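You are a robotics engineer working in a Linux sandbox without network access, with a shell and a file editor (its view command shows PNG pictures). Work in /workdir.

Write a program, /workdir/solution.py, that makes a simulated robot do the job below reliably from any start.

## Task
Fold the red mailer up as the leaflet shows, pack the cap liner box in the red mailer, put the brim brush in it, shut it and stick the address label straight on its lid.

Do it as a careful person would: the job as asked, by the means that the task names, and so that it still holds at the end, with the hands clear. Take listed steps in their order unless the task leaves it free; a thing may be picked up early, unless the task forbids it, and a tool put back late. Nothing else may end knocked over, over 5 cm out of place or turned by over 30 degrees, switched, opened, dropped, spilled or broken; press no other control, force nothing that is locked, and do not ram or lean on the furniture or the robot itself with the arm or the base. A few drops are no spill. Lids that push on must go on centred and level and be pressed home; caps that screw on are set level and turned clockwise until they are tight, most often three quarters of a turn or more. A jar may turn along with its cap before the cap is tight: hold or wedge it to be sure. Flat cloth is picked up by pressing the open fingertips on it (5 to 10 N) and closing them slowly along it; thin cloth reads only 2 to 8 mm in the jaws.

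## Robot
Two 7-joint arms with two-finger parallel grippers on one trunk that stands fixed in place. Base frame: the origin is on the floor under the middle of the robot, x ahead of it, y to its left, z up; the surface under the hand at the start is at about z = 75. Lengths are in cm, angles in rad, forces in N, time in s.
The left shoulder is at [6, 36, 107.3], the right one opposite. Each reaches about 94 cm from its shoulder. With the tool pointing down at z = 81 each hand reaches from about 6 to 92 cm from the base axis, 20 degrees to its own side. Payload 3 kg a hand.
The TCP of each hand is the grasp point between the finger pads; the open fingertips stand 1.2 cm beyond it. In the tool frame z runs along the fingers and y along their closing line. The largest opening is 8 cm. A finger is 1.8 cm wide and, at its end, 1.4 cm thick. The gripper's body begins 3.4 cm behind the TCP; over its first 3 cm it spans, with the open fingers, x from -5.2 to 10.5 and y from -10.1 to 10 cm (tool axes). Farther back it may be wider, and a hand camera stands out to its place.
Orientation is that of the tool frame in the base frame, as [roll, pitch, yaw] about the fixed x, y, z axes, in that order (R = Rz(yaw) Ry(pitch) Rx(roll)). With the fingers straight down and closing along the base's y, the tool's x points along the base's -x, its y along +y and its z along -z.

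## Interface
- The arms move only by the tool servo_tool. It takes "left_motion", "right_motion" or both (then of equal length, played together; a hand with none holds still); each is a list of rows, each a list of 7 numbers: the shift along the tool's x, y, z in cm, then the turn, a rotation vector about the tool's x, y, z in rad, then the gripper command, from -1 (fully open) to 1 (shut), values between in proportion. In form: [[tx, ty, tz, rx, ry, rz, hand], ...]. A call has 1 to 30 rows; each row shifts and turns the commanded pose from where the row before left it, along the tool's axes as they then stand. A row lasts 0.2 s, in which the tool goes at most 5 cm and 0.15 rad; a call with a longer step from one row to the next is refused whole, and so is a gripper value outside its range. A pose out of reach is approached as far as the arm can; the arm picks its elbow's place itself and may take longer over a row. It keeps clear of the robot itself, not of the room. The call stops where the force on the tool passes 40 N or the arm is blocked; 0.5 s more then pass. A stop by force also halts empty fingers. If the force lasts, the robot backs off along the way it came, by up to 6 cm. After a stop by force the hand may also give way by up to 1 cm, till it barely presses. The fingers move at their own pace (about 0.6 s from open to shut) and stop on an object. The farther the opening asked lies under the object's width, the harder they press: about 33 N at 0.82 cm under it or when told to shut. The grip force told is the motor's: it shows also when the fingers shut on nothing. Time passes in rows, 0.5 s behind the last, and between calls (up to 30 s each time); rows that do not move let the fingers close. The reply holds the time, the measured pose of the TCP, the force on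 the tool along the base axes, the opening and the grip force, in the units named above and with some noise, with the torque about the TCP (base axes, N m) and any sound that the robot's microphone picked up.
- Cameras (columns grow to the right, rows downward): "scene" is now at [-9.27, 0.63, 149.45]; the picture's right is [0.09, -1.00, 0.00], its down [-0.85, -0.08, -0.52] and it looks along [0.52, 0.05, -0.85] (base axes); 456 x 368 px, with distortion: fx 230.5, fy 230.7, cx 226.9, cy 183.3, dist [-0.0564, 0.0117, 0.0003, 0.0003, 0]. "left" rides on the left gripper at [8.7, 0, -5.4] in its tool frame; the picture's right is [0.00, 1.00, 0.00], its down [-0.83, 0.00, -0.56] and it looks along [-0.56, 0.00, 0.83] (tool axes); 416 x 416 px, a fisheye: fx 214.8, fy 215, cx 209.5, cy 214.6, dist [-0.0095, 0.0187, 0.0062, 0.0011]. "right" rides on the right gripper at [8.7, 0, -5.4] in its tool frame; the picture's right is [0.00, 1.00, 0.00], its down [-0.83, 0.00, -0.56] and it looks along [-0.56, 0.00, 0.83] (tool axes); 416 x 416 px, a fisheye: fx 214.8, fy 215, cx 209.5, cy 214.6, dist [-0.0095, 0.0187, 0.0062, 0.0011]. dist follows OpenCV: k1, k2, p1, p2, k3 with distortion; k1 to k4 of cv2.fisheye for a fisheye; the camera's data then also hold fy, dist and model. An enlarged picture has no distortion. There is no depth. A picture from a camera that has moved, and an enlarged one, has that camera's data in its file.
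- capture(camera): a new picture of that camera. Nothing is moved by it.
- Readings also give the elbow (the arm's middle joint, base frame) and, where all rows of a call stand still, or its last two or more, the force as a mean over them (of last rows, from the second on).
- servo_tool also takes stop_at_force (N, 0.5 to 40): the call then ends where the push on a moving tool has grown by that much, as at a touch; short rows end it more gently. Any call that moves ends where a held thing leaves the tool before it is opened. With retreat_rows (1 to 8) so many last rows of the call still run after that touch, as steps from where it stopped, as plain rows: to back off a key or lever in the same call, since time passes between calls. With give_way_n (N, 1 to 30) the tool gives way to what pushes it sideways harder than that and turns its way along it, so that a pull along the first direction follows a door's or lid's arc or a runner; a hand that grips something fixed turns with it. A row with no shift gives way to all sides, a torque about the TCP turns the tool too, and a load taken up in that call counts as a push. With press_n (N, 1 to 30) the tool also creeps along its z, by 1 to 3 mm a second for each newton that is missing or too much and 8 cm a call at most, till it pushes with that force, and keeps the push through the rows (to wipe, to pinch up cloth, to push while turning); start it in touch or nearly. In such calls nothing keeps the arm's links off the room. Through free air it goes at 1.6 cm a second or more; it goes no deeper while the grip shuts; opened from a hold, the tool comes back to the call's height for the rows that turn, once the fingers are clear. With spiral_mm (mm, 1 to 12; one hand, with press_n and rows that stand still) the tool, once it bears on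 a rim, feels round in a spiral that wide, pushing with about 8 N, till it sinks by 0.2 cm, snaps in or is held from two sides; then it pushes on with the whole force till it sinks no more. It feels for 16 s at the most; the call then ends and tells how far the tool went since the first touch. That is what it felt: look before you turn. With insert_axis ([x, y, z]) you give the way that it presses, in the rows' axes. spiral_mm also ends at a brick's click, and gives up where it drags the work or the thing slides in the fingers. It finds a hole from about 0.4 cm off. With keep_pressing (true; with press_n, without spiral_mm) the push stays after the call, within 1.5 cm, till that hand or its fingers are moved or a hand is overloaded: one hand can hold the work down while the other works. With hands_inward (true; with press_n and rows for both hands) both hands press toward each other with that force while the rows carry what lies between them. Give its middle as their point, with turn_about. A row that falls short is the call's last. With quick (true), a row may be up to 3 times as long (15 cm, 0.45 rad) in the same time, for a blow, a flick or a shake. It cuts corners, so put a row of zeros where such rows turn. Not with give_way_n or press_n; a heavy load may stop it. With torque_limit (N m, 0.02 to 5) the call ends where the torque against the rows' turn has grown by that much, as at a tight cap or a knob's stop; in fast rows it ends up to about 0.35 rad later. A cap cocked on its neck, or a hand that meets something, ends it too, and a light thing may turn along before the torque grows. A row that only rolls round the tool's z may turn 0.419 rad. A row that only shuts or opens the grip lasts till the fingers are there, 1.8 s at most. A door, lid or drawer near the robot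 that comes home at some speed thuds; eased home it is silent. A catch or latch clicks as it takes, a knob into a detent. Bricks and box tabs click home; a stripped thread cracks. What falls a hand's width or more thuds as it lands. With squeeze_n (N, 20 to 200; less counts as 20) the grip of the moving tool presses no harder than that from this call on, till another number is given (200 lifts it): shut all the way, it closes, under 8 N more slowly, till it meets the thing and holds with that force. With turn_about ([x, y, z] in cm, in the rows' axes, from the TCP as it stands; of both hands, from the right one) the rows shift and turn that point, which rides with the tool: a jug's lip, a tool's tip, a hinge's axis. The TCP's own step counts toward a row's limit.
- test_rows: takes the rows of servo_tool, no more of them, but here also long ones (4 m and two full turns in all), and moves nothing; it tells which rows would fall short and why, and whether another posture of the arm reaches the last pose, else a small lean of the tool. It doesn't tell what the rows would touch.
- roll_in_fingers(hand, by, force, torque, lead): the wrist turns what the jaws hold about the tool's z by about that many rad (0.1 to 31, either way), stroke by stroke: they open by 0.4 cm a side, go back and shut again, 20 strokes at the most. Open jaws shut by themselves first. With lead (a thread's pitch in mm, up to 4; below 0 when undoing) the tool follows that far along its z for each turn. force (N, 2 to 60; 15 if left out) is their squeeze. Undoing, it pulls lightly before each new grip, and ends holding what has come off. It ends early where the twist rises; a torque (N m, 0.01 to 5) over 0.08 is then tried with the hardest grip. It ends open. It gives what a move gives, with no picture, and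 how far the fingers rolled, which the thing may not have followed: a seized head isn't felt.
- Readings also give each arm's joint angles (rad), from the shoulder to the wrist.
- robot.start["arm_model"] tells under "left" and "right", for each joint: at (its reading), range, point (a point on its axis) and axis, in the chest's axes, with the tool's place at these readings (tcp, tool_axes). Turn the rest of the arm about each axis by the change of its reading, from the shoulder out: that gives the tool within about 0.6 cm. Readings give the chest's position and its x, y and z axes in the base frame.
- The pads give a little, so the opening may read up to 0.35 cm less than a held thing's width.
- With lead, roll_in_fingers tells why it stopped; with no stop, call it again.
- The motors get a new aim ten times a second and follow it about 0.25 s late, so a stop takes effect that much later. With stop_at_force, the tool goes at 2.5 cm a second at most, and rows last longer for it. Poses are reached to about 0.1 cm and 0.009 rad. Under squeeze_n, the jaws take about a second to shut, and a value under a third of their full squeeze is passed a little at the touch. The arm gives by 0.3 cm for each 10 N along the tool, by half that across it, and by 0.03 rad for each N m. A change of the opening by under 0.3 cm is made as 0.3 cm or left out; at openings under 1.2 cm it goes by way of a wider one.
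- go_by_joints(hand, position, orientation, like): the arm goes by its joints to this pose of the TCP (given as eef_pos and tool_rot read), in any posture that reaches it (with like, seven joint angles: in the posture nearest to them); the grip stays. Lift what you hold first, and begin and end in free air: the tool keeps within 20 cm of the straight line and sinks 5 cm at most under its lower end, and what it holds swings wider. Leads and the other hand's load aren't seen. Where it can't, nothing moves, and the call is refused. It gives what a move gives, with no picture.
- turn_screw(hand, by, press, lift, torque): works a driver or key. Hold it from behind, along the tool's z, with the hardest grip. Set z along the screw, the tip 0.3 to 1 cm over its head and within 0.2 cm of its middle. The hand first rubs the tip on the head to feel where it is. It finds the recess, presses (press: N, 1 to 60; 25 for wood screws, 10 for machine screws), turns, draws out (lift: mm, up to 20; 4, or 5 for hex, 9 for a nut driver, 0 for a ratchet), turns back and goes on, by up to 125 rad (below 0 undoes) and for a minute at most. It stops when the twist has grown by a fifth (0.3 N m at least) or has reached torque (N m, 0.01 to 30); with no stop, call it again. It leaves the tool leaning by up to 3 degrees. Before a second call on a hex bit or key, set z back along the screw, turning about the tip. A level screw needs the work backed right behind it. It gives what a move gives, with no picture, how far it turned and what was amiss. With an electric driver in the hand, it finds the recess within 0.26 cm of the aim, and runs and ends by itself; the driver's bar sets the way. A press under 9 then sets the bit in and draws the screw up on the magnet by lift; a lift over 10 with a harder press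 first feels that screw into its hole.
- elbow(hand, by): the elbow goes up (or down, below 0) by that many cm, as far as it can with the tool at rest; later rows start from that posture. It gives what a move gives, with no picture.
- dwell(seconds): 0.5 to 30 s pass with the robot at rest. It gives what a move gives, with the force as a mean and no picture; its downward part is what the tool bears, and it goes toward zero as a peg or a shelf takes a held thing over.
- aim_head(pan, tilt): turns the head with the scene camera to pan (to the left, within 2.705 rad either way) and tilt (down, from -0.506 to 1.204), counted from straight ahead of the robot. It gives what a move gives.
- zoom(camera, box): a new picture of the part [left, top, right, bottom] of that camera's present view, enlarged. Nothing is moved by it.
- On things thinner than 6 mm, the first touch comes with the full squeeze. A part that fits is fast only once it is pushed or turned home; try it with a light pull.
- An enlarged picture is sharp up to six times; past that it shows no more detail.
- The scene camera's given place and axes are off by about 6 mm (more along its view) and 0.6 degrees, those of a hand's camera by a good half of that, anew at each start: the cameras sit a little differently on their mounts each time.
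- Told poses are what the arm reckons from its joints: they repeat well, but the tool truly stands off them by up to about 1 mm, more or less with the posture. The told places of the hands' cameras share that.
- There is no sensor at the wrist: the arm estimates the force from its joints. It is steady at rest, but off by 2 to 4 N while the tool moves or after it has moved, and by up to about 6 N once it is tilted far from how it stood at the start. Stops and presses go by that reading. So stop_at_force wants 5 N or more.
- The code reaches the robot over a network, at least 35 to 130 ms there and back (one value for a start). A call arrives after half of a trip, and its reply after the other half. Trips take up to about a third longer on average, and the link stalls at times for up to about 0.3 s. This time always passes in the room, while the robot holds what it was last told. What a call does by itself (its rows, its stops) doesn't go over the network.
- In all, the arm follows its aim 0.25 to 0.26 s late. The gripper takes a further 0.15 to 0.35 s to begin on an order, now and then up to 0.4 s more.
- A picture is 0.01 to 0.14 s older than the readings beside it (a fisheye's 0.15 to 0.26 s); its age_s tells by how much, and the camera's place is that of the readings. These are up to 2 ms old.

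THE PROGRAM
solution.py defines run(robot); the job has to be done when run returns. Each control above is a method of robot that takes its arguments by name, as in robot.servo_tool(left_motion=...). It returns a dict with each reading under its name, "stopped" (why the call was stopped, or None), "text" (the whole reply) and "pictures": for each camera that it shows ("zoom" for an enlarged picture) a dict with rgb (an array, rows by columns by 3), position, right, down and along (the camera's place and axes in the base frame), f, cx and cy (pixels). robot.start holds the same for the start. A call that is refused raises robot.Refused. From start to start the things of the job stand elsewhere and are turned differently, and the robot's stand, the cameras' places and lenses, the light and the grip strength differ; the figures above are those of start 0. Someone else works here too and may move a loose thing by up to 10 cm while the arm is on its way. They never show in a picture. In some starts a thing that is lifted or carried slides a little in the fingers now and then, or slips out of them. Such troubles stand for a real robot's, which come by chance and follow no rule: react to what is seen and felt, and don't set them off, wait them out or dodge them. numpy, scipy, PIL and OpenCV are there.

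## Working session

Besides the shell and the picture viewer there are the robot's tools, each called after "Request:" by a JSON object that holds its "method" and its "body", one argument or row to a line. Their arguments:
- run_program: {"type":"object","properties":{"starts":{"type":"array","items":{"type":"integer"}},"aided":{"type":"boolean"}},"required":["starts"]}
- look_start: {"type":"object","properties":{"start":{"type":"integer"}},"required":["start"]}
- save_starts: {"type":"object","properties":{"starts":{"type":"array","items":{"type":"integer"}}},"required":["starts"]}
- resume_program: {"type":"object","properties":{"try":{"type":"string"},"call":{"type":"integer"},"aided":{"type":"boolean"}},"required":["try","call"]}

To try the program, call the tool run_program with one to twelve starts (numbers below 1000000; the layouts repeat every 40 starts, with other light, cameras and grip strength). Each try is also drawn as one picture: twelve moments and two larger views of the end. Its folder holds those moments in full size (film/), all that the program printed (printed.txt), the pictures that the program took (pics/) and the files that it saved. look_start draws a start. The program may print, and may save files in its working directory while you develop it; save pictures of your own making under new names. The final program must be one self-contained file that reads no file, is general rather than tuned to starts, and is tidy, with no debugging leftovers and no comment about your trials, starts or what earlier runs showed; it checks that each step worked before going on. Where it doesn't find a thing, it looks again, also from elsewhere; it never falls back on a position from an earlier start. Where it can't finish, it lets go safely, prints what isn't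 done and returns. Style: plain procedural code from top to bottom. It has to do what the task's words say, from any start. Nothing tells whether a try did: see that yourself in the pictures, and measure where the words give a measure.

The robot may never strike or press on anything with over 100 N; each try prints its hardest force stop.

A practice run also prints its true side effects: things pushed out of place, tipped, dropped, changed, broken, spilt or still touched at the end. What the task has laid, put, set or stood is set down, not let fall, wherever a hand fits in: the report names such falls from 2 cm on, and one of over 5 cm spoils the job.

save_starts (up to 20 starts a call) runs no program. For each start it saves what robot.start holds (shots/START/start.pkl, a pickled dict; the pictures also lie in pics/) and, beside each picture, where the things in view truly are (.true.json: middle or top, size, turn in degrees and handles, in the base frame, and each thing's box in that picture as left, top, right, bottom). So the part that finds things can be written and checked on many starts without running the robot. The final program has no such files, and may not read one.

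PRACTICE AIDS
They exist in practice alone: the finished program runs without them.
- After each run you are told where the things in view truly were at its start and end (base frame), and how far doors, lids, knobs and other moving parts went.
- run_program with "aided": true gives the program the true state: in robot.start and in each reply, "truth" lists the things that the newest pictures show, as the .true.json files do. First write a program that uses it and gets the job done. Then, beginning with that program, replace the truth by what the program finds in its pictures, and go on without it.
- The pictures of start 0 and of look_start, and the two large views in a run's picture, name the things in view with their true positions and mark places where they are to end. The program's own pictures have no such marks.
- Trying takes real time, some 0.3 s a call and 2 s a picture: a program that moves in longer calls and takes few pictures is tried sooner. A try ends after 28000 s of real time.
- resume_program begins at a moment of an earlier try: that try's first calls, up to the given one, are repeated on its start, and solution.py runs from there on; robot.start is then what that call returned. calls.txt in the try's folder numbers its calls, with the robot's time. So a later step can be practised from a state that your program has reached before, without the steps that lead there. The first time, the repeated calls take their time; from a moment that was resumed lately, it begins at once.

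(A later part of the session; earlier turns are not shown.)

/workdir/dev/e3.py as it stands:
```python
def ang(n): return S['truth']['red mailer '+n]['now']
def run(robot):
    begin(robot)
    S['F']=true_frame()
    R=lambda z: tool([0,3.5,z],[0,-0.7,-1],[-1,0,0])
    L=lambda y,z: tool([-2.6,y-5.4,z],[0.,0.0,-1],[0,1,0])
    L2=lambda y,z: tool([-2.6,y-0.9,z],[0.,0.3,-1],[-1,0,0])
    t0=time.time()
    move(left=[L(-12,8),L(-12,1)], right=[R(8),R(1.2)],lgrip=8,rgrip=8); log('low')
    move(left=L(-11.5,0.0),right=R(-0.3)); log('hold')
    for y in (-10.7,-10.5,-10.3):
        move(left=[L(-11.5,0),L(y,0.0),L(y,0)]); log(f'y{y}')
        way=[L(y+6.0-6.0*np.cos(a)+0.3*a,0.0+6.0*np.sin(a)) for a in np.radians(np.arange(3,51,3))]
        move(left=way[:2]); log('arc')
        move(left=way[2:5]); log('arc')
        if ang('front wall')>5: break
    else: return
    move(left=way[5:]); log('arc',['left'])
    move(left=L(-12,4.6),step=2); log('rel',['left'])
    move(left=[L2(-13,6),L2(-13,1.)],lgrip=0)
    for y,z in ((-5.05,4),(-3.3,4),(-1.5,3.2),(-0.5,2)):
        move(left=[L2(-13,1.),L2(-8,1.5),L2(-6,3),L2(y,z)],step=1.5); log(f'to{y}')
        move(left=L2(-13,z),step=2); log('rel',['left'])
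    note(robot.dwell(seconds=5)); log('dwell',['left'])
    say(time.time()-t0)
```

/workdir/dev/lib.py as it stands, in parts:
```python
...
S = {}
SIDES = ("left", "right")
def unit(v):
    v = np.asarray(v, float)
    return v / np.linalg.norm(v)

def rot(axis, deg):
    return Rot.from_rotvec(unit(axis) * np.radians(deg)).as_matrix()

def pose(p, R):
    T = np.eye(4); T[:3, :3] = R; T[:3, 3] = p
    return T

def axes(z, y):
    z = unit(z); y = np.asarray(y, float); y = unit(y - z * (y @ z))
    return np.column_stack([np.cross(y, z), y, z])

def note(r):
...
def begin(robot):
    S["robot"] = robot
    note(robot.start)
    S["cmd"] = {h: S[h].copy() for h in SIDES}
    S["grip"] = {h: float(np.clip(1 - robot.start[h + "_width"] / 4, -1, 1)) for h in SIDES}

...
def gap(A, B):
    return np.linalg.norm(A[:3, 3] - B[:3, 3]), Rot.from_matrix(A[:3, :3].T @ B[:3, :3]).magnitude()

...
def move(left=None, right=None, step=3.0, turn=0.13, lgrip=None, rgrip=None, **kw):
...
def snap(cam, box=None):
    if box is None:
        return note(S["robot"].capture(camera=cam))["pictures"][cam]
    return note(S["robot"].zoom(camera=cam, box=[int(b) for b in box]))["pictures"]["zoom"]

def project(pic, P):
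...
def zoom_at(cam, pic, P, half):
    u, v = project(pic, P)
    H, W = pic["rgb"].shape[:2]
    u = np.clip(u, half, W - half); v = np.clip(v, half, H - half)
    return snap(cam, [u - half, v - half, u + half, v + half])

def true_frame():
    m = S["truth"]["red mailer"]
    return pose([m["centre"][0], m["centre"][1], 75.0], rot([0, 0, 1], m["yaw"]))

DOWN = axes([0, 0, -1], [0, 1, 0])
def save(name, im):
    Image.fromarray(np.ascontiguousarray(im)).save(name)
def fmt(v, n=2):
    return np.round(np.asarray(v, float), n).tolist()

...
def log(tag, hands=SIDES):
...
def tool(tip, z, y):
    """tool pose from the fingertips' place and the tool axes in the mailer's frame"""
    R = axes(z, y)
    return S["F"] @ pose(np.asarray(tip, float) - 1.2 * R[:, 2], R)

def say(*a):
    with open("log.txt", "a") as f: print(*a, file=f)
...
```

Request:
{"method": "run_program", "body": {
  "starts": [12],
  "aided": true
}}

```text
start 12: the program ran to its end; ended at 15 s after 11 calls; force stops 0; side effects: none; picture: runs/012_start12/film.png
truly, at the start (base frame, cm): red mailer middle [54.5, 14.4, 75.1], turned -91.0 degrees; cap liner box middle [55.7, -20.3, 76.6], turned -74.0 degrees; red mailer inside top [54.9, 14.4, 75.3], turned -91.0 degrees; brim brush middle [48.5, -22.3, 76.7], turned -74.0 degrees; address label middle [66.3, -17.4, 83.3], turned -74.0 degrees; label feeder middle [70.2, -16.3, 79.5], turned -74.0 degrees; parcel board middle [61.0, -18.8, 75.4], turned -74.0 degrees; red mailer left front ear middle [46.9, 24.7, 75.1], turned to -0.0 degrees (shut 90.0, open 0.0); red mailer front wall middle [46.6, 14.6, 75.1], turned to 0.0 degrees (shut 90.0, open 0.0); cap brush middle [70.9, -42.8, 76.6], turned -62.0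 degrees; red mailer left outer wall middle [54.8, 25.8, 75.1], turned to -0.0 degrees (shut 90.0, open 0.0); red mailer left wall top middle [54.8, 29.2, 75.1], turned to -0.0 degrees (shut 90.0, open 0.0); red mailer left inner wall middle [54.9, 32.5, 75.1], turned to -0.0 degrees (shut 90.0, open 0.0); red mailer left back ear middle [62.5, 24.4, 75.1], turned to 0.0 degrees (shut 90.0, open 0.0); red mailer right front ear middle [46.5, 4.4, 75.1], turned to -0.0 degrees (shut 90.0, open 0.0); red mailer back wall middle [62.5, 14.2, 75.1], turned to -0.0 degrees (shut 90.0, open 0.0)
truly, at the end (base frame, cm): red mailer middle [54.5, 14.4, 75.1], turned -91.0 degrees; cap liner box middle [55.7, -20.3, 76.6], turned -74.0 degrees; red mailer inside top [54.9, 14.4, 75.3], turned -91.0 degrees; brim brush middle [48.5, -22.3, 76.7], turned -74.0 degrees; address label middle [66.3, -17.4, 83.3], turned -74.0 degrees; red mailer back wall middle [62.5, 14.2, 75.1], turned to -0.0 degrees (shut 90.0, open 0.0); red mailer right back ear middle [62.1, 4.1, 75.1], turned to 0.0 degrees (shut 90.0, open 0.0); red mailer front wall middle [46.6, 14.6, 75.1], turned to 0.0 degrees (shut 90.0, open 0.0); red mailer right outer wall middle [54.3, 3.0, 75.1], turned to -0.0 degrees (shut 90.0, open 0.0); red mailer lid middle [70.3, 14.1, 75.1], turned to -0.0 degrees (shut 90.0, open 0.0); red mailer left front ear middle [46.9, 24.7, 75.1], turned to -0.0 degrees (shut 90.0, open 0.0); red mailer left back ear middle [62.5, 24.4, 75.1], turned to 0.0 degrees (shut 90.0, open 0.0); red mailer right wall top middle [54.2, -0.4, 75.1], turned to -0.0 degrees (shut 90.0, open 0.0); red mailer right lid wing middle [70.0, 4.7, 75.1], turned to 0.0 degrees (shut 90.0, open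 0.0); red mailer left outer wall middle [54.8, 25.8, 75.1], turned to -0.0 degrees (shut 90.0, open 0.0); red mailer right front ear middle [46.5, 4.4, 75.1], turned to -0.0 degrees (shut 90.0, open 0.0)
truly, parts that move: red mailer left front ear turns from 90 (shut) to 0 (open) degrees: -0 at the start, -0 to -0 on the way, -0 at the end; red mailer front wall turns from 90 (shut) to 0 (open) degrees: 0 at the start, 0 to 0 on the way, 0 at the end; red mailer left outer wall turns from 90 (shut) to 0 (open) degrees: -0 at the start, -0 to -0 on the way, -0 at the end; red mailer left wall top turns from 90 (shut) to 0 (open) degrees: -0 at the start, -0 to -0 on the way, -0 at the end; red mailer left inner wall turns from 90 (shut) to 0 (open) degrees: -0 at the start, -0 to -0 on the way, -0 at the end; red mailer left back ear turns from 90 (shut) to 0 (open) degrees: 0 at the start, 0 to 0 on the way, 0 at the end; red mailer right front ear turns from 90 (shut) to 0 (open) degrees: -0 at the start, -0 to -0 on the way, -0 at the end; red mailer back wall turns from 90 (shut) to 0 (open) degrees: -0 at the start, -0 to -0 on the way, -0 at the end
```

```bash
cd /workdir; ./last
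```

```text
/workdir/runs/012_start12
  !! right hand out of reach, approached as far as the arm can row 17 (row 17: the arm is stretched; short by 2.5 cm and 0.035 rad)
[low] t=4.2 L tip[-2.61, -17.43, 8.11] f[0.6, 1.1, 0.6] w8.0 R tip[2.26, 3.42, 9.04] f[1.9, 1.6, -3.4] w8.0  <right hand out of reach, approached as far as the arm can: row 17 (row 17: the arm is stretched; short by 2.5 cm and 0.035 rad)>@[54.5, 14.4, 75.1] -91.0 t0 
  !! right hand out of reach, approached as far as the arm can row 1 (row 1: the arm is stretched; short by 1.7 cm and 0.0 rad)
[hold] t=5.2 L tip[-2.58, -17.26, 7.83] f[0.5, 0.6, 1.0] w8.0 R tip[2.18, 3.33, 8.33] f[2.0, 2.0, -0.9] w8.0  <right hand out of reach, approached as far as the arm can: row 1 (row 1: the arm is stretched; short by 1.7 cm and 0.0 rad)>@[54.5, 14.4, 75.1] -91.0 t0 
[y-10.7] t=6.4 L tip[-2.62, -16.46, 7.86] f[1.0, -0.2, 0.4] w8.0 R tip[2.17, 3.31, 8.32] f[0.4, 0.2, -2.0] w8.0 @[54.5, 14.4, 75.1] -91.0 t0 
[arc] t=7.4 L tip[-2.66, -16.49, 8.42] f[0.6, 0.3, 0.2] w8.0 R tip[2.17, 3.33, 8.35] f[1.5, 0.8, -1.3] w8.0 @[54.5, 14.4, 75.1] -91.0 t0 
[arc] t=8.5 L tip[-2.56, -16.18, 9.39] f[0.7, 0.4, 0.2] w8.0 R tip[2.17, 3.33, 8.31] f[1.5, 0.8, -1.3] w8.0 @[54.5, 14.4, 75.1] -91.0 t0 
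[y-10.5] t=9.7 L tip[-2.63, -16.31, 7.83] f[0.9, -0.9, -0.5] w8.0 R tip[2.17, 3.33, 8.31] f[1.3, 0.9, -1.1] w8.0 @[54.5, 14.4, 75.1] -91.0 t0 
[arc] t=10.7 L tip[-2.61, -16.22, 8.42] f[0.2, -0.8, 0.2] w8.0 R tip[2.17, 3.34, 8.31] f[1.3, 1.0, -1.2] w8.0 @[54.5, 14.4, 75.1] -91.0 t0 
[arc] t=11.9 L tip[-2.57, -16.01, 9.36] f[0.6, 0.3, 0.9] w8.0 R tip[2.18, 3.34, 8.31] f[1.3, 1.2, -1.6] w8.0 @[54.5, 14.4, 75.1] -91.0 t0 
[y-10.3] t=13.0 L tip[-2.59, -16.1, 7.79] f[0.3, -0.8, 0.2] w8.0 R tip[2.18, 3.33, 8.31] f[1.4, 1.6, -1.6] w8.0 @[54.5, 14.4, 75.1] -91.0 t0 
[arc] t=14.0 L tip[-2.59, -16.02, 8.4] f[1.3, 0.7, 0.4] w8.0 R tip[2.18, 3.33, 8.31] f[1.3, 1.5, -1.8] w8.0 @[54.5, 14.4, 75.1] -91.0 t0 
[arc] t=15.2 L tip[-2.57, -15.79, 9.34] f[-0.0, 0.2, -0.5] w8.0 R tip[2.17, 3.33, 8.31] f[1.4, 1.6, -1.5] w8.0 @[54.5, 14.4, 75.1] -91.0 t0 
03:28:22
```

```bash
cd /workdir/dev; sed -i 's/R=lambda z: tool(\[0,3.5,z\],\[0,-0.7,-1\],\[-1,0,0\])/R=lambda z: tool([1,3.5,z],[0,-0.45,-1],[-1,0,0])/; s/move(left=L(-11.5,0.0),right=R(-0.3))/move(left=L(-11.5,0.0),right=R(-0.25))/' e3.py; ./mk e3.py
```

```text
(no output)
```

Request:
{"method": "run_program", "body": {
  "starts": [12],
  "aided": true
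}}

```text
start 12: the program ran to its end; ended at 15 s after 11 calls; force stops 1, the hardest at 40 N; side effects: parcel is still touched; picture: runs/013_start12/film.png
truly, at the start (base frame, cm): red mailer middle [54.5, 14.4, 75.1], turned -91.0 degrees; cap liner box middle [55.7, -20.3, 76.6], turned -74.0 degrees; red mailer inside top [54.9, 14.4, 75.3], turned -91.0 degrees; brim brush middle [48.5, -22.3, 76.7], turned -74.0 degrees; address label middle [66.3, -17.4, 83.3], turned -74.0 degrees; label feeder middle [70.2, -16.3, 79.5], turned -74.0 degrees; parcel board middle [61.0, -18.8, 75.4], turned -74.0 degrees; red mailer left front ear middle [46.9, 24.7, 75.1], turned to -0.0 degrees (shut 90.0, open 0.0); red mailer front wall middle [46.6, 14.6, 75.1], turned to 0.0 degrees (shut 90.0, open 0.0); cap brush middle [70.9, -42.8, 76.6], turned -62.0 degrees; red mailer left outer wall middle [54.8, 25.8, 75.1], turned to -0.0 degrees (shut 90.0, open 0.0); red mailer left wall top middle [54.8, 29.2, 75.1], turned to -0.0 degrees (shut 90.0, open 0.0); red mailer left inner wall middle [54.9, 32.5, 75.1], turned to -0.0 degrees (shut 90.0, open 0.0); red mailer left back ear middle [62.5, 24.4, 75.1], turned to 0.0 degrees (shut 90.0, open 0.0); red mailer right front ear middle [46.5, 4.4, 75.1], turned to -0.0 degrees (shut 90.0, open 0.0); red mailer back wall middle [62.5, 14.2, 75.1], turned to -0.0 degrees (shut 90.0, open 0.0)
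truly, at the end (base frame, cm): red mailer middle [54.8, 14.5, 75.1], turned -92.0 degrees; cap liner box middle [55.7, -20.3, 76.6], turned -74.0 degrees; red mailer inside top [55.2, 14.5, 75.3], turned -92.0 degrees; brim brush middle [48.5, -22.3, 76.7], turned -74.0 degrees; address label middle [66.3, -17.4, 83.3], turned -74.0 degrees; red mailer back wall middle [62.8, 14.3, 75.1], turned to -0.0 degrees (shut 90.0, open 0.0); red mailer front wall middle [46.9, 14.8, 75.2], turned to 0.6 degrees (shut 90.0, open 0.0); red mailer right back ear middle [62.3, 4.2, 75.2], turned to 0.0 degrees (shut 90.0, open 0.0); red mailer right outer wall middle [54.5, 3.1, 75.2], turned to 0.3 degrees (shut 90.0, open 0.0); red mailer left front ear middle [47.3, 24.9, 75.2], turned to -0.0 degrees (shut 90.0, open 0.0); red mailer left back ear middle [62.9, 24.4, 75.2], turned to 0.0 degrees (shut 90.0, open 0.0); red mailer lid middle [70.6, 14.1, 75.2], turned to 0.3 degrees (shut 90.0, open 0.0); red mailer left outer wall middle [55.2, 25.9, 75.2], turned to 0.3 degrees (shut 90.0, open 0.0); red mailer right wall top middle [54.4, -0.2, 75.2], turned to -0.0 degrees (shut 90.0, open 0.0); red mailer right lid wing middle [70.3, 4.7, 75.2], turned to 0.0 degrees (shut 90.0, open 0.0); red mailer right front ear middle [46.7, 4.6, 75.2], turned to -0.0 degrees (shut 90.0, open 0.0)
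truly, parts that move: red mailer left front ear turns from 90 (shut) to 0 (open) degrees: -0 at the start, -0 to -0 on the way, -0 at the end; red mailer front wall turns from 90 (shut) to 0 (open) degrees: 0 at the start, 0 to 4.7 on the way, 0.6 at the end; red mailer left outer wall turns from 90 (shut) to 0 (open) degrees: -0 at the start, -0 to 0.6 on the way, 0.3 at the end; red mailer left wall top turns from 90 (shut) to 0 (open) degrees: -0 at the start, -0 to -0 on the way, -0 at the end; red mailer left inner wall turns from 90 (shut) to 0 (open) degrees: -0 at the start, -0 to -0 on the way, -0 at the end; red mailer left back ear turns from 90 (shut) to 0 (open) degrees: 0 at the start, 0 to 0 on the way, 0 at the end; red mailer right front ear turns from 90 (shut) to 0 (open) degrees: -0 at the start, -0 to -0 on the way, -0 at the end; red mailer back wall turns from 90 (shut) to 0 (open) degrees: -0 at the start, -0 to 3.4 on the way, -0 at the end
```

```bash
cd /workdir; ./last
```

```text
/workdir/runs/013_start12
[low] t=4.6 L tip[-2.58, -17.44, 1.09] f[0.6, 1.3, 0.7] w8.0 R tip[0.99, 3.5, 1.28] f[2.6, 1.1, -1.0] w8.0 @[54.5, 14.4, 75.1] -91.0 t0 
[hold] t=5.3 L tip[-2.64, -16.92, 0.11] f[0.9, 0.5, 0.9] w8.0 R tip[0.91, 3.62, 0.65] f[4.6, -2.2, 16.0] w8.0 @[54.6, 14.5, 75.1] -91.0 t0 
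[y-10.7] t=6.5 L tip[-2.6, -16.28, 0.1] f[-0.8, -1.6, 0.7] w7.98 R tip[0.91, 3.62, 0.65] f[4.7, -1.7, 15.5] w8.0 @[54.6, 14.5, 75.1] -91.0 t0 
[arc] t=7.5 L tip[-2.61, -16.2, 0.58] f[0.2, -3.0, 0.2] w7.91 R tip[0.9, 3.65, 0.66] f[3.9, -0.5, 14.8] w8.0 @[54.6, 14.5, 75.2] -91.0 t1 F=3 B=1
[arc] t=8.7 L tip[-2.64, -16.06, 1.54] f[0.2, -4.9, -1.1] w7.89 R tip[0.91, 3.71, 0.7] f[3.6, 0.5, 15.5] w8.0 @[54.7, 14.5, 75.4] -91.0 t3 F=4 B=3 Lo=1 Ro=1
[y-10.5] t=9.8 L tip[-2.64, -16.12, 0.05] f[0.2, -5.4, 1.7] w7.89 R tip[0.9, 3.72, 0.67] f[3.1, 0.8, 15.6] w7.98 @[54.7, 14.5, 75.2] -91.0 t0 
[arc] t=10.8 L tip[-2.65, -16.06, 0.58] f[-0.8, -5.4, 0.2] w7.87 R tip[0.89, 3.75, 0.68] f[2.8, 1.8, 15.1] w7.98 @[54.7, 14.5, 75.2] -92.0 t1 F=3 B=1
[arc] t=12.0 L tip[-2.68, -15.92, 1.53] f[0.3, -7.2, 0.1] w7.84 R tip[0.88, 3.77, 0.68] f[2.6, 2.3, 15.4] w7.98 @[54.8, 14.5, 75.4] -92.0 t3 F=5 B=3 Lo=1 Ro=1
  stopped: stopped in row 2 (right hand): the force on the tool passed its limit at 40 N (the readings are from after the stop); the commanded pose is now the measured one
[y-10.3] t=12.9 L tip[-2.58, -16.14, 1.01] f[0.2, 1.4, -0.8] w8.0 R tip[0.88, 3.78, 0.68] f[0.5, -1.5, 4.1] w8.0 @[54.8, 14.5, 75.2] -92.0 t0 F=1
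[arc] t=13.9 L tip[-2.6, -15.65, 0.69] f[1.5, 0.4, 0.3] w8.0 R tip[0.88, 3.76, 0.67] f[0.6, 1.0, 0.1] w8.0 @[54.8, 14.5, 75.1] -92.0 t0 F=1
[arc] t=15.1 L tip[-2.64, -15.45, 1.57] f[-0.3, 0.2, -0.7] w8.0 R tip[0.89, 3.76, 0.67] f[1.0, 0.7, 0.0] w8.0 @[54.8, 14.5, 75.1] -92.0 t0 F=1
03:30:06
```

```bash
cd /workdir/dev; cat > e3.py <<'E'
def ang(n): return S['truth']['red mailer '+n]['now']
def run(robot):
    begin(robot)
    S['F']=true_frame()
    R=lambda z: tool([2,1.0,z],[-0.6,-0.35,-1],[-0.35,0.6,0])
    L=lambda y,z: tool([-2.6,y-5.4,z],[0.,0.0,-1],[0,1,0])
    L2=lambda y,z: tool([-4,y-0.9,z],[0.4,0.3,-1],[-1,0,0])
    R=lambda z: tool([3,1.5,z],[-0.3,-0.4,-1],[-0.4,0.3,0])
    t0=time.time()
    move(left=[L(-12,8),L(-12,1)], right=[R(8),R(1.2)],lgrip=8,rgrip=5); log('low')
    move(left=L(-11.5,0.0),right=R(-0.2)); log('hold')
    for y in (-10.6,-10.4):
        move(left=[L(-11.5,0),L(y,0.0),L(y,0)]); log(f'y{y}')
        way=[L(y+6.0-6.0*np.cos(a)+0.2*a,0.0+6.0*np.sin(a)) for a in np.radians(np.arange(3,51,3))]
        move(left=way[:2]); log('arc')
        move(left=way[2:5]); log('arc')
        if ang('front wall')>8: break
        move(left=L(-12,2))
    else: return
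    move(left=way[5:10]); log('arc')
    move(left=way[10:]); log('arc',['left'])
    move(left=L(-12,4.6),step=2); log('rel',['left'])
    move(left=[L2(-14,8),L2(-13,1.5)],lgrip=0)
    for y,z in ((-5.3,4),(-3.5,4),(-1.7,3.4)):
        move(left=[L2(-13,1.2),L2(-8,1.5),L2(-6,3),L2(y,z)],step=1.5); log(f'to{y}')
        move(left=L2(-13,z),step=2); log('rel',['left'])
    note(robot.dwell(seconds=5)); log('dwell',['left'])
    say(time.time()-t0)
E
./mk e3.py
```

```text
(no output)
```

Request:
{"method": "run_program", "body": {
  "starts": [12],
  "aided": true
}}

```text
start 12: the program ran to its end; ended at 39 s after 20 calls; force stops 0; side effects: parcel is still touched; picture: runs/014_start12/film.png
truly, at the start (base frame, cm): red mailer middle [54.5, 14.4, 75.1], turned -91.0 degrees; cap liner box middle [55.7, -20.3, 76.6], turned -74.0 degrees; red mailer inside top [54.9, 14.4, 75.3], turned -91.0 degrees; brim brush middle [48.5, -22.3, 76.7], turned -74.0 degrees; address label middle [66.3, -17.4, 83.3], turned -74.0 degrees; label feeder middle [70.2, -16.3, 79.5], turned -74.0 degrees; parcel board middle [61.0, -18.8, 75.4], turned -74.0 degrees; red mailer left front ear middle [46.9, 24.7, 75.1], turned to -0.0 degrees (shut 90.0, open 0.0); red mailer front wall middle [46.6, 14.6, 75.1], turned to 0.0 degrees (shut 90.0, open 0.0); cap brush middle [70.9, -42.8, 76.6], turned -62.0 degrees; red mailer left outer wall middle [54.8, 25.8, 75.1], turned to -0.0 degrees (shut 90.0, open 0.0); red mailer left wall top middle [54.8, 29.2, 75.1], turned to -0.0 degrees (shut 90.0, open 0.0); red mailer left inner wall middle [54.9, 32.5, 75.1], turned to -0.0 degrees (shut 90.0, open 0.0); red mailer left back ear middle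 [62.5, 24.4, 75.1], turned to 0.0 degrees (shut 90.0, open 0.0); red mailer right front ear middle [46.5, 4.4, 75.1], turned to -0.0 degrees (shut 90.0, open 0.0); red mailer back wall middle [62.5, 14.2, 75.1], turned to -0.0 degrees (shut 90.0, open 0.0)
truly, at the end (base frame, cm): red mailer middle [55.2, 14.4, 75.1], turned -93.0 degrees; cap liner box middle [55.7, -20.3, 76.6], turned -74.0 degrees; red mailer inside top [55.6, 14.4, 75.3], turned -93.0 degrees; brim brush middle [48.5, -22.3, 76.7], turned -74.0 degrees; address label middle [66.3, -17.4, 83.3], turned -74.0 degrees; red mailer back wall middle [63.2, 14.0, 75.1], turned to 0.0 degrees (shut 90.0, open 0.0); red mailer right outer wall middle [54.6, 3.0, 75.2], turned to 0.0 degrees (shut 90.0, open 0.0); red mailer front wall middle [47.3, 14.8, 75.4], turned to 4.5 degrees (shut 90.0, open 0.0); red mailer right back ear middle [62.5, 3.9, 75.2], turned to 0.0 degrees (shut 90.0, open 0.0); red mailer left front ear middle [47.9, 24.9, 75.4], turned to 0.0 degrees (shut 90.0, open 0.0); red mailer right wall top middle [54.5, -0.4, 75.2], turned to -0.0 degrees (shut 90.0, open 0.0); red mailer right front ear middle [46.9, 4.7, 75.4], turned to 0.0 degrees (shut 90.0, open 0.0); red mailer lid middle [70.9, 13.7, 75.1], turned to 0.0 degrees (shut 90.0, open 0.0); red mailer left back ear middle [63.5, 24.2, 75.2], turned to 0.0 degrees (shut 90.0, open 0.0); red mailer left outer wall middle [55.7, 25.8, 75.1], turned to -0.0 degrees (shut 90.0, open 0.0); red mailer right inner wall middle [54.3, -3.6, 75.2], turned to -0.0 degrees (shut 90.0, open 0.0)
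truly, parts that move: red mailer left front ear turns from 90 (shut) to 0 (open) degrees: -0 at the start, -0 to -0 on the way, 0 at the end; red mailer front wall turns from 90 (shut) to 0 (open) degrees: 0 at the start, 0 to 12.3 on the way, 4.5 at the end; red mailer left outer wall turns from 90 (shut) to 0 (open) degrees: -0 at the start, -0 to -0 on the way, -0 at the end; red mailer left wall top turns from 90 (shut) to 0 (open) degrees: -0 at the start, -0 to -0 on the way, 0 at the end; red mailer left inner wall turns from 90 (shut) to 0 (open) degrees: -0 at the start, -0 to -0 on the way, -0 at the end; red mailer left back ear turns from 90 (shut) to 0 (open) degrees: 0 at the start, 0 to 0 on the way, 0 at the end; red mailer right front ear turns from 90 (shut) to 0 (open) degrees: -0 at the start, -0 to -0 on the way, 0 at the end; red mailer back wall turns from 90 (shut) to 0 (open) degrees: -0 at the start, -0 to -0 on the way, 0 at the end
```

```bash
cd /workdir; ./last
```

```text
/workdir/runs/014_start12
[low] t=4.4 L tip[-2.58, -17.44, 1.08] f[0.3, 0.3, 0.4] w8.0 R tip[2.94, 1.36, 1.21] f[0.0, -0.5, -1.1] w4.99 @[54.5, 14.4, 75.1] -91.0 t0 
[hold] t=5.2 L tip[-2.58, -16.93, 0.04] f[1.3, 0.7, 0.0] w8.0 R tip[2.9, 1.53, 0.7] f[5.8, -3.2, 15.3] w5.01 @[54.6, 14.5, 75.1] -91.0 t0 
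[y-10.6] t=6.4 L tip[-2.66, -16.15, 0.05] f[-0.1, -3.1, 0.7] w7.94 R tip[2.91, 1.6, 0.68] f[2.8, -0.8, 13.6] w4.99 @[54.7, 14.5, 75.1] -91.0 t0 
[arc] t=7.3 L tip[-2.67, -16.11, 0.59] f[-2.0, -2.7, -1.1] w7.94 R tip[2.91, 1.63, 0.66] f[4.0, -1.9, 15.9] w4.99 @[54.8, 14.5, 75.1] -91.0 t0 F=5
[arc] t=8.7 L tip[-2.61, -15.73, 1.64] f[0.6, 1.5, 0.9] w8.0 R tip[2.89, 1.65, 0.66] f[2.5, -1.8, 16.1] w4.99 @[54.8, 14.5, 75.1] -92.0 t0 
[y-10.4] t=10.6 L tip[-2.63, -16.03, 0.11] f[-1.1, -4.3, 2.2] w7.89 R tip[2.89, 1.65, 0.66] f[1.9, -1.7, 16.0] w4.99 @[54.8, 14.5, 75.1] -92.0 t0 
[arc] t=11.6 L tip[-2.68, -15.89, 0.62] f[0.1, -4.7, -0.5] w7.89 R tip[2.91, 1.74, 0.69] f[1.8, 0.8, 15.4] w4.99 @[54.9, 14.5, 75.1] -92.0 t0 F=4
[arc] t=12.8 L tip[-2.69, -15.76, 1.44] f[0.4, -3.9, -1.8] w7.91 R tip[2.9, 1.76, 0.68] f[1.7, 1.0, 15.1] w4.99 @[54.9, 14.5, 75.1] -92.0 t0 F=12
[arc] t=14.4 L tip[-2.55, -14.88, 3.06] f[0.5, 0.7, -0.3] w8.0 R tip[2.92, 1.83, 0.68] f[1.4, 1.1, 14.4] w4.97 @[55.1, 14.5, 75.1] -93.0 t0 F=5
[arc] t=16.1 L tip[-2.62, -13.66, 4.5] f[0.6, -0.8, 0.5] w8.0 @[55.1, 14.5, 75.1] -93.0 t0 F=5
[rel] t=17.1 L tip[-2.63, -17.44, 4.7] f[0.5, 0.7, 0.4] w8.0 @[55.1, 14.5, 75.1] -93.0 t0 F=5
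[to-5.3] t=23.1 L tip[-4.02, -6.2, 4.1] f[-0.4, -0.4, 1.5] w0.0 R tip[2.93, 1.8, 0.68] f[3.1, 0.8, 15.0] w4.97 @[55.1, 14.5, 75.1] -93.0 t0 F=5
[rel] t=24.5 L tip[-4.03, -13.91, 4.17] f[0.7, 1.0, 0.8] w0.0 @[55.1, 14.5, 75.1] -93.0 t0 F=5
[to-3.5] t=27.1 L tip[-3.96, -4.42, 4.08] f[-0.2, -0.0, 0.1] w0.0 R tip[2.93, 1.8, 0.67] f[3.7, 0.7, 15.7] w4.97 @[55.1, 14.5, 75.1] -93.0 t0 F=5
[rel] t=28.6 L tip[-3.97, -13.93, 4.08] f[0.4, 0.5, 0.5] w0.0 @[55.1, 14.5, 75.1] -93.0 t0 F=5
[to-1.7] t=31.8 L tip[-3.83, -2.78, 3.5] f[4.1, -11.3, 0.5] w0.0 R tip[2.98, 1.96, 0.73] f[3.1, 7.4, 14.7] w4.99 @[55.2, 14.4, 75.1] -93.0 t0 F=4
[rel] t=33.5 L tip[-4.01, -13.93, 3.55] f[0.3, 0.5, 1.7] w0.0 @[55.2, 14.4, 75.1] -93.0 t0 F=4
[dwell] t=39.1 L tip[-4.0, -13.91, 3.52] f[0.2, 0.3, 1.7] w0.0 @[55.2, 14.4, 75.1] -93.0 t0 F=4
89.5425021648407
03:32:55
```

```bash
cd /workdir/dev; cat > e4.py <<'E'
import pickle
def run(robot):
    begin(robot)
    out=[]
    note(robot.aim_head(pan=0,tilt=0.6))
    def grab(cam,P,half):
        p=snap(cam); z=zoom_at(cam,p,P,half) if half else p
        out.append((z,{k:v for k,v in S['last0'].items() if k not in('pictures',)}))
    S['last0']=move(left=pose([50,14,112],DOWN),right=pose([50,-14,112],DOWN),lgrip=3,rgrip=0)
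    grab('scene',[42,0,128],100)
    # the left camera looks at the right hand from its side
    Rl=axes([0,-1,-0.9],[-1,0,0])
    if Rl[2,0]>0: pass
    Rl=axes([0,-1,-0.9],[1,0,0])
    for yaw in (0,90):
        S['last0']=move(left=pose([55,6,100],rot([1,0,0],-40)@rot([0,0,1],-90)@DOWN),right=pose([55,-14,98],rot([0,0,1],yaw)@DOWN),rgrip=1.0)
        say(S['last0']['text'])
        grab('left',None,0)
        grab('left',S['right'][:3,3]+[0,0,1],35)
    pickle.dump((robot.start['arm_model'],out),open('geo.pkl','wb'))
    save('shots.jpg',np.hstack([cv2.resize(o[0]['rgb'],(416,416)) for o in out]))
E
./mk e4.py
```

```text
(no output)
```

Request:
{"method": "run_program", "body": {
  "starts": [12]
}}

```text
start 12: the program ran to its end; ended at 10 s after 12 calls; force stops 0; side effects: none; picture: runs/015_start12/film.png
truly, at the start (base frame, cm): red mailer middle [54.5, 14.4, 75.1], turned -91.0 degrees; cap liner box middle [55.7, -20.3, 76.6], turned -74.0 degrees; red mailer inside top [54.9, 14.4, 75.3], turned -91.0 degrees; brim brush middle [48.5, -22.3, 76.7], turned -74.0 degrees; address label middle [66.3, -17.4, 83.3], turned -74.0 degrees; label feeder middle [70.2, -16.3, 79.5], turned -74.0 degrees; parcel board middle [61.0, -18.8, 75.4], turned -74.0 degrees; red mailer left front ear middle [46.9, 24.7, 75.1], turned to -0.0 degrees (shut 90.0, open 0.0); red mailer front wall middle [46.6, 14.6, 75.1], turned to 0.0 degrees (shut 90.0, open 0.0); cap brush middle [70.9, -42.8, 76.6], turned -62.0 degrees; red mailer left outer wall middle [54.8, 25.8, 75.1], turned to -0.0 degrees (shut 90.0, open 0.0); red mailer left wall top middle [54.8, 29.2, 75.1], turned to -0.0 degrees (shut 90.0, open 0.0); red mailer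 left inner wall middle [54.9, 32.5, 75.1], turned to -0.0 degrees (shut 90.0, open 0.0); red mailer left back ear middle [62.5, 24.4, 75.1], turned to 0.0 degrees (shut 90.0, open 0.0); red mailer right front ear middle [46.5, 4.4, 75.1], turned to -0.0 degrees (shut 90.0, open 0.0); red mailer back wall middle [62.5, 14.2, 75.1], turned to -0.0 degrees (shut 90.0, open 0.0)
truly, at the end (base frame, cm): red mailer middle [54.5, 14.4, 75.1], turned -91.0 degrees; cap liner box middle [55.7, -20.3, 76.6], turned -74.0 degrees; red mailer inside top [54.9, 14.4, 75.3], turned -91.0 degrees; brim brush middle [48.5, -22.3, 76.7], turned -74.0 degrees; address label middle [66.3, -17.4, 83.3], turned -74.0 degrees; parcel board middle [61.0, -18.8, 75.4], turned -74.0 degrees; label feeder middle [70.2, -16.3, 79.5], turned -74.0 degrees; red mailer right inner wall middle [54.1, -3.7, 75.1], turned to -0.0 degrees (shut 90.0, open 0.0); red mailer right outer wall middle [54.3, 3.0, 75.1], turned to -0.0 degrees (shut 90.0, open 0.0); red mailer right wall top middle [54.2, -0.4, 75.1], turned to -0.0 degrees (shut 90.0, open 0.0); red mailer right back ear middle [62.1, 4.1, 75.1], turned to 0.0 degrees (shut 90.0, open 0.0); red mailer right front ear middle [46.5, 4.4, 75.1], turned to -0.0 degrees (shut 90.0, open 0.0); red mailer back wall middle [62.5, 14.2, 75.1], turned to -0.0 degrees (shut 90.0, open 0.0); red mailer front wall middle [46.6, 14.6, 75.1], turned to 0.0 degrees (shut 90.0, open 0.0); red mailer right lid wing middle [70.0, 4.7, 75.1], turned to 0.0 degrees (shut 90.0, open 0.0); red mailer lid middle [70.3, 14.1, 75.1], turned to -0.0 degrees (shut 90.0, open 0.0)
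truly, parts that move: red mailer left front ear turns from 90 (shut) to 0 (open) degrees: -0 at the start, -0 to -0 on the way, -0 at the end; red mailer front wall turns from 90 (shut) to 0 (open) degrees: 0 at the start, 0 to 0 on the way, 0 at the end; red mailer left outer wall turns from 90 (shut) to 0 (open) degrees: -0 at the start, -0 to -0 on the way, -0 at the end; red mailer left wall top turns from 90 (shut) to 0 (open) degrees: -0 at the start, -0 to -0 on the way, -0 at the end; red mailer left inner wall turns from 90 (shut) to 0 (open) degrees: -0 at the start, -0 to -0 on the way, -0 at the end; red mailer left back ear turns from 90 (shut) to 0 (open) degrees: 0 at the start, 0 to 0 on the way, 0 at the end; red mailer right front ear turns from 90 (shut) to 0 (open) degrees: -0 at the start, -0 to -0 on the way, -0 at the end; red mailer back wall turns from 90 (shut) to 0 (open) degrees: -0 at the start, -0 to -0 on the way, -0 at the end
```

```bash
cd /workdir; ./last | grep -v -e force -e torque -e chest
```

```text
/workdir/runs/015_start12
time: 6.6
left_eef_pos: [55.06, 6.07, 99.99]
left_tool_rot: [3.14, 0.702, 1.567]
left_width: 2.99
left_joint angles: [0.412, 0.096, 0.017, 2.234, 1.007, 0.766, -1.885]
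left_elbow: [16.18, 31.4, 138.0]
right_eef_pos: [54.91, -13.97, 97.99]
right_tool_rot: [-3.14, 0.002, 3.138]
right_width: 0.99
right_joint angles: [0.209, 0.082, 0.216, 2.222, -0.026, 0.84, 0.445]
right_elbow: [16.01, -32.1, 138.09]
left joints allow a turn about the tool's z of: [1.745, -3.84]
right joints allow a turn about the tool's z of: [1.571, -4.014]
head pan, tilt: [-0.002, 0.6]
time: 10.0
left_eef_pos: [55.02, 6.03, 99.99]
left_tool_rot: [-3.14, 0.701, 1.574]
left_width: 2.99
left_joint angles: [0.412, 0.094, 0.019, 2.236, 1.009, 0.764, -1.88]
left_elbow: [16.18, 31.4, 138.0]
right_eef_pos: [54.91, -13.99, 97.97]
right_tool_rot: [-3.141, 0.0, -1.567]
right_width: 0.99
right_joint angles: [0.147, 0.084, 0.279, 2.222, -0.03, 0.841, -1.129]
right_elbow: [16.09, -32.2, 138.11]
left joints allow a turn about the tool's z of: [1.745, -3.84]
right joints allow a turn about the tool's z of: [3.142, -2.443]
head pan, tilt: [-0.002, 0.6]
03:35:26
```

View /workdir/shots.jpg

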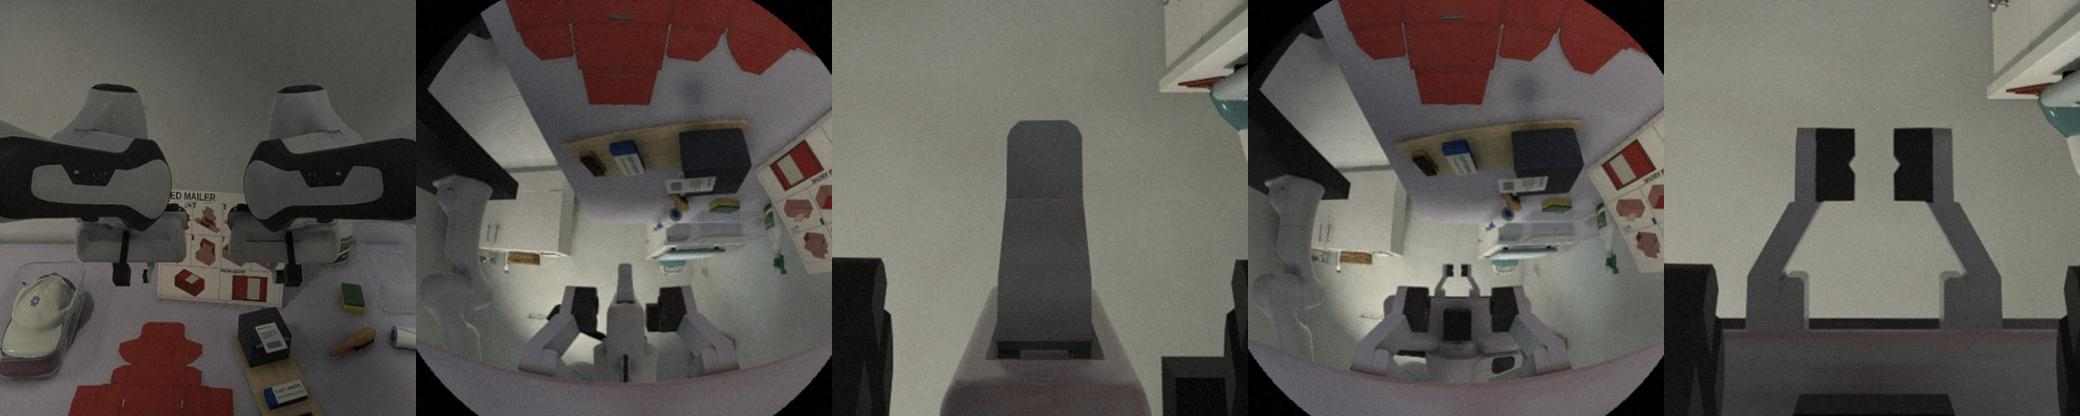

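```bash
cd /workdir/dev; cat > geo.py <<'E'
from lib import *
import pickle
AM=pickle.load(open('/workdir/shots/0/start.pkl','rb'))['arm_model']
CH=np.array([0,0,107.3])
def rodr(a,t):
    K=np.array([[0,-a[2],a[1]],[a[2],0,-a[0]],[-a[1],a[0],0]]); return np.eye(3)+np.sin(t)*K+(1-np.cos(t))*K@K
def fk(h,q):
    m=AM[h]; R=np.eye(3); t=np.zeros(3); P=[];A=[]
    for i in range(7):
        a=unit(m['axis'][i]); p=np.array(m['point'][i])+CH
        P.append(R@p+t); A.append(R@a)
        Q=rodr(a,q[i]-m['at'][i]); t=t+R@(p-Q@p); R=R@Q
    Ra=np.array(m['tool_axes']).T
    return pose(R@(np.array(m['tcp'])+CH)+t,R@Ra),np.array(P),np.array(A)
def ik(h,T,q0=None,it=120):
    m=AM[h]; lim=np.array(m['range']); q=np.array(m['at'] if q0 is None else q0,float)
    for k in range(it):
        X,P,A=fk(h,q)
        e=np.r_[(T[:3,3]-X[:3,3])/50,Rot.from_matrix(T[:3,:3]@X[:3,:3].T).as_rotvec()]
        if np.linalg.norm(e)<2e-4: break
        J=np.vstack([np.cross(A,X[:3,3]-P).T/50,A.T]); n=np.linalg.norm(e)
        if n>0.15: e*=0.15/n
        free=np.ones(7)
        for _ in range(2):
            Jf=J*free; dq=Jf.T@np.linalg.solve(Jf@Jf.T+1e-4*np.eye(6),e)
            bad=((q+dq<lim[:,0])|(q+dq>lim[:,1]))
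            if not bad.any(): break
            free[bad]=0
        q=np.clip(q+dq,lim[:,0],lim[:,1])
    X=fk(h,q)[0]
    return q,gap(X,T)
def spheres(h,q,w):
    """hand, wrist and forearm as spheres: (centre, radius, part)"""
    T,P,A=fk(h,q); out=[]
    def tl(p,r,n): out.append((*(T@[*p,1])[:3],r,n))
    for s in (-1,1):
        for x in (-0.3,0.3):
            for z,y in ((0.55,0.7),(-0.2,0.7),(-1.2,1.3),(-2.2,1.9),(-3,1.9)): tl((x,s*(w/2+y),z),0.68,0)
    for y in np.linspace(-8.6,8.6,9):
        for x in (-0.5,0.5): tl((x,y,-5.0),1.6,1)
        for x in (-1,1): tl((x,y*0.95,-7.2),2.1,1); tl((x,y*0.9,-9.0),2.1,1)
    tl((9.4,0,-6.4),2.1,2)
    for s in np.linspace(0,1,4): tl((3+5*s,0,-10+2.5*s),0.8,2)
    for z in (-12.5,-14.5): tl((0,0,z),4.5,3)
    sg=1
    tl((4.6,4.6*(1 if h=='right' else 1)*-1,-13.4),2.4,3)
    for z,r in ((-18,4.8),(-21,5),(-25,4.4)): tl((0,0,z),r,4)
    W=P[5]; a6=A[5]*(1 if h=='right' else -1); a5=unit(P[3]-W)
    mid=(T@[0,0,-20.7,1])[:3]
    out.append((*((W+mid)/2),5.2,4))
    for s,r in ((0,5.2),(4,5),(8,4.6)): out.append((*(W+a6*s),r,5))
    for s in (6,12,18): out.append((*(W+a5*s+a6*8),4.2,5))
    for s in (22,28,34): out.append((*(W+a5*s+a6*1),6,5))
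    return np.array(out)
def apart(a,b):
    d=np.linalg.norm(a[:,None,:3]-b[None,:,:3],axis=2)-a[:,None,3]-b[None,:,3]
    i,j=np.unravel_index(d.argmin(),d.shape); return d[i,j],int(a[i,4]),int(b[j,4])
E
cat > v3.py <<'E'
from geo import *
am,out=pickle.load(open('../runs/015_start12/geo.pkl','rb'))
ims=[]
for k in (0,1,3):
    pic,r=out[k]; sc=2
    im=cv2.resize(np.clip(pic['rgb']*1.6,0,255).astype(np.uint8),None,fx=sc,fy=sc)
    if k: im=cv2.resize(im[400:800,200:630],(746*430//400,746)); 
    for h in SIDES if k==0 else ['right']:
        print(h,fmt(fk(h,r[h+'_joint angles'])[0][:3,3]),r[h+'_eef_pos'])
        for s in spheres(h,r[h+'_joint angles'],r[h+'_width']):
            u=project(pic,s[:3])*sc; rr=np.linalg.norm(project(pic,s[:3]+s[3]*np.array(pic['right']))*sc-u)
            if k: u=(u-[200,400])*746/400; rr*=746/400
            if np.abs(u).max()<3000: cv2.circle(im,tuple(u.astype(int)),int(rr),(0,255,0),1)
    ims.append(im)
save('../shots.jpg',np.hstack(ims[:1]+ims[2:]))
E
python3 v3.py
```

```text
left [50.01, 14.03, 112.01] [50.02, 14.03, 111.97]
right [50.02, -13.96, 112.0] [49.95, -13.94, 111.99]
right [54.91, -13.99, 97.93] [54.91, -13.97, 97.99]
right [54.87, -13.96, 97.89] [54.91, -13.99, 97.97]
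```

View /workdir/shots.jpg

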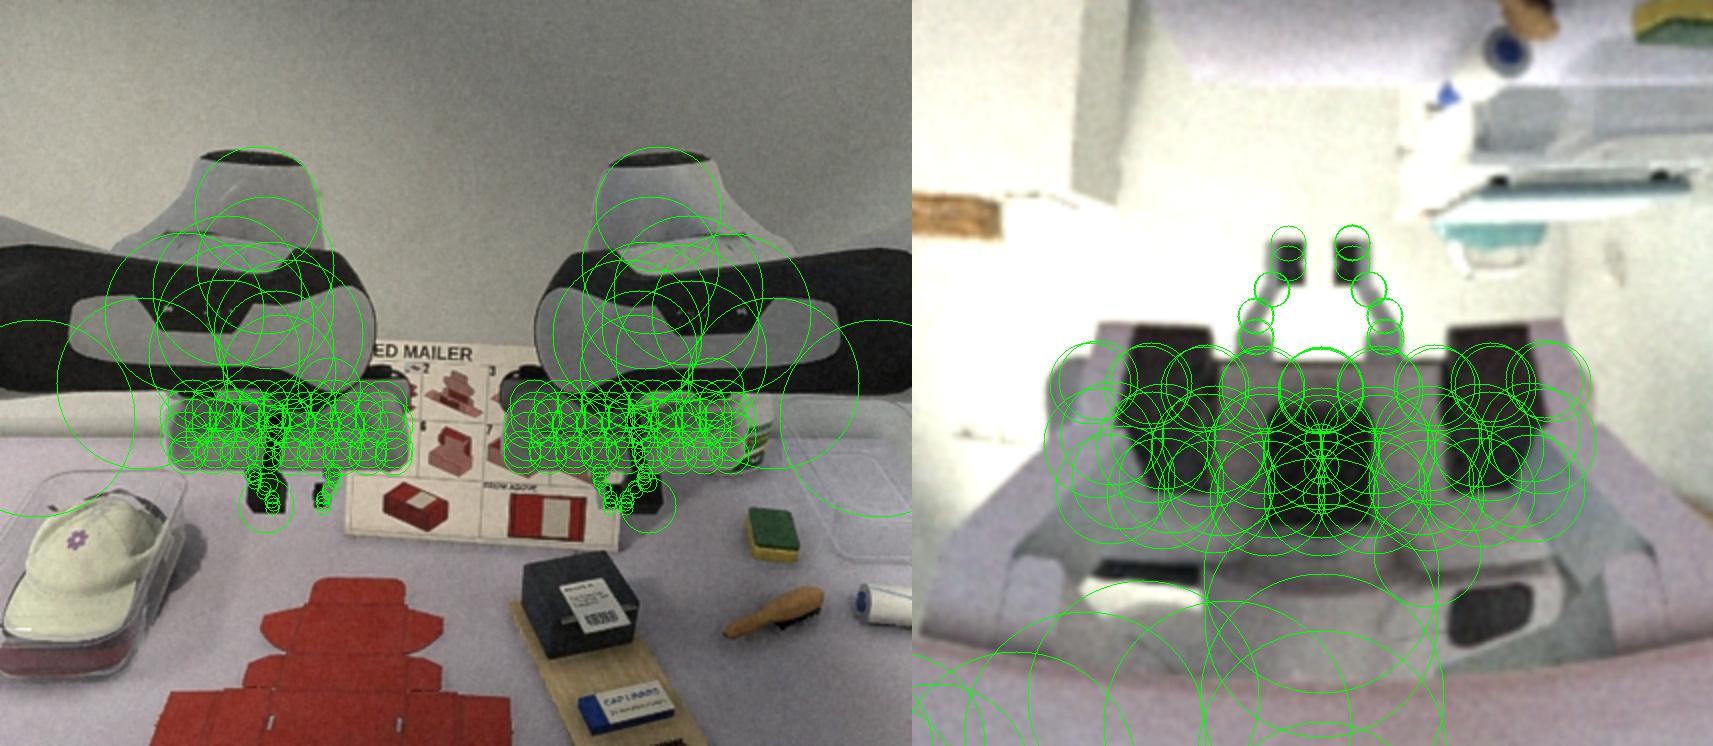

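```bash
cd /workdir/dev; sed -i "s/tl((4.6,4.6\*(1 if h=='right' else 1)\*-1,-13.4),2.4,3)/tl((5.0,5.0*(-1 if h=='right' else 1),-14.3),2.6,3)/; s/for s,r in ((0,5.2),(4,5),(8,4.6))/for s,r in ((0,5.2),(4,5),(9,4.8))/" geo.py
cat > e3.py <<'E'
def ang(n): return S['truth']['red mailer '+n]['now']
def pad(p,d,tilt,w):
    """inner tip edge of the trailing pad at p, pushing along d; camera side by sign"""
    d=np.array(d,float); z=np.array([0,0,-1])*np.cos(np.radians(tilt))+d*np.sin(np.radians(tilt))
    y=axes(z,d)[:,1]
    return tool(np.array(p)+y*w/2,z,d)
def run(robot):
    begin(robot)
    S['F']=true_frame()
    R=lambda z: tool([6,0,z],[-0.35,0,-1],[0,-1,0])
    L=lambda y,z,t=6: pad([-2.4,y,z],[0,1,0],t,4)
    L2=lambda y,z: tool([-4,y-0.9,z],[0.3,0.3,-1],[0,1,0])
    t0=time.time()
    move(left=[L(-12,8),L(-12,1)], right=[R(8),R(1.2)],lgrip=4,rgrip=6); log('low')
    move(left=L(-11.5,0.1),right=R(-0.4)); log('hold')
    for y in (-10.7,-10.5):
        move(left=[L(-11.5,0.1),L(y,0.1),L(y,0.1)]); log(f'y{y}')
        way=[L(y+6.0-6.0*np.cos(a)+0.2*a,0.1+6.0*np.sin(a),6+np.degrees(a)*0.3) for a in np.radians(np.arange(5,61,5))]
        move(left=way[:3]); log('arc')
        if ang('front wall')>8: break
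        move(left=L(-12,2))
    else: return
    move(left=way[3:6]); log('arc')
    move(left=L(-11.5,2.5,15),step=2); log('rel',['left'])
    move(left=[L(-12,1,15),L(-10.5,1,15)]+way[5:]); log('arc')
    move(left=L(-10.5,4.5,15),step=2); log('rel',['left'])
    for y,z in ((-5.05,5),(-3,4.8),(-1,4.0),(0.2,2.5)):
        move(left=[L(-9,3.5,15),L(-6,4.5,10),L(y,z,0)],step=1.5,lgrip=8); log(f'to{y}')
        move(left=[L(-6,5,10),L(-9,4.5,15)],step=2); log('rel',['left'])
    note(robot.dwell(seconds=5)); log('dwell',['left'])
    say(time.time()-t0)
E
python3 - <<'E'
s=open('e3.py').read()
# over-fold with the shut fingers' outer side, as the leading finger would be in the way
s=s.replace('''    for y,z in ((-5.05,5),(-3,4.8),(-1,4.0),(0.2,2.5)):
        move(left=[L(-9,3.5,15),L(-6,4.5,10),L(y,z,0)],step=1.5,lgrip=8); log(f'to{y}')
        move(left=[L(-6,5,10),L(-9,4.5,15)],step=2); log('rel',['left'])''','''    L2=lambda y,z: tool([-4.5,y-1.4,z],[0.25,0.3,-1],[0,1,0])
    move(left=[L(-10.5,9,15),L2(-11,9)]); move(left=L2(-11,2.5),lgrip=0)
    for y,z in ((-5.05,4.5),(-3,4.5),(-1,3.8),(0.3,2.2)):
        move(left=[L2(-9,2.5),L2(-6,4.5),L2(y,z)],step=1.5); log(f'to{y}')
        move(left=[L2(-6,5),L2(-10,4)],step=2); log('rel',['left'])''')
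open('e3.py','w').write(s)
E
./mk e3.py
```

```text
(no output)
```

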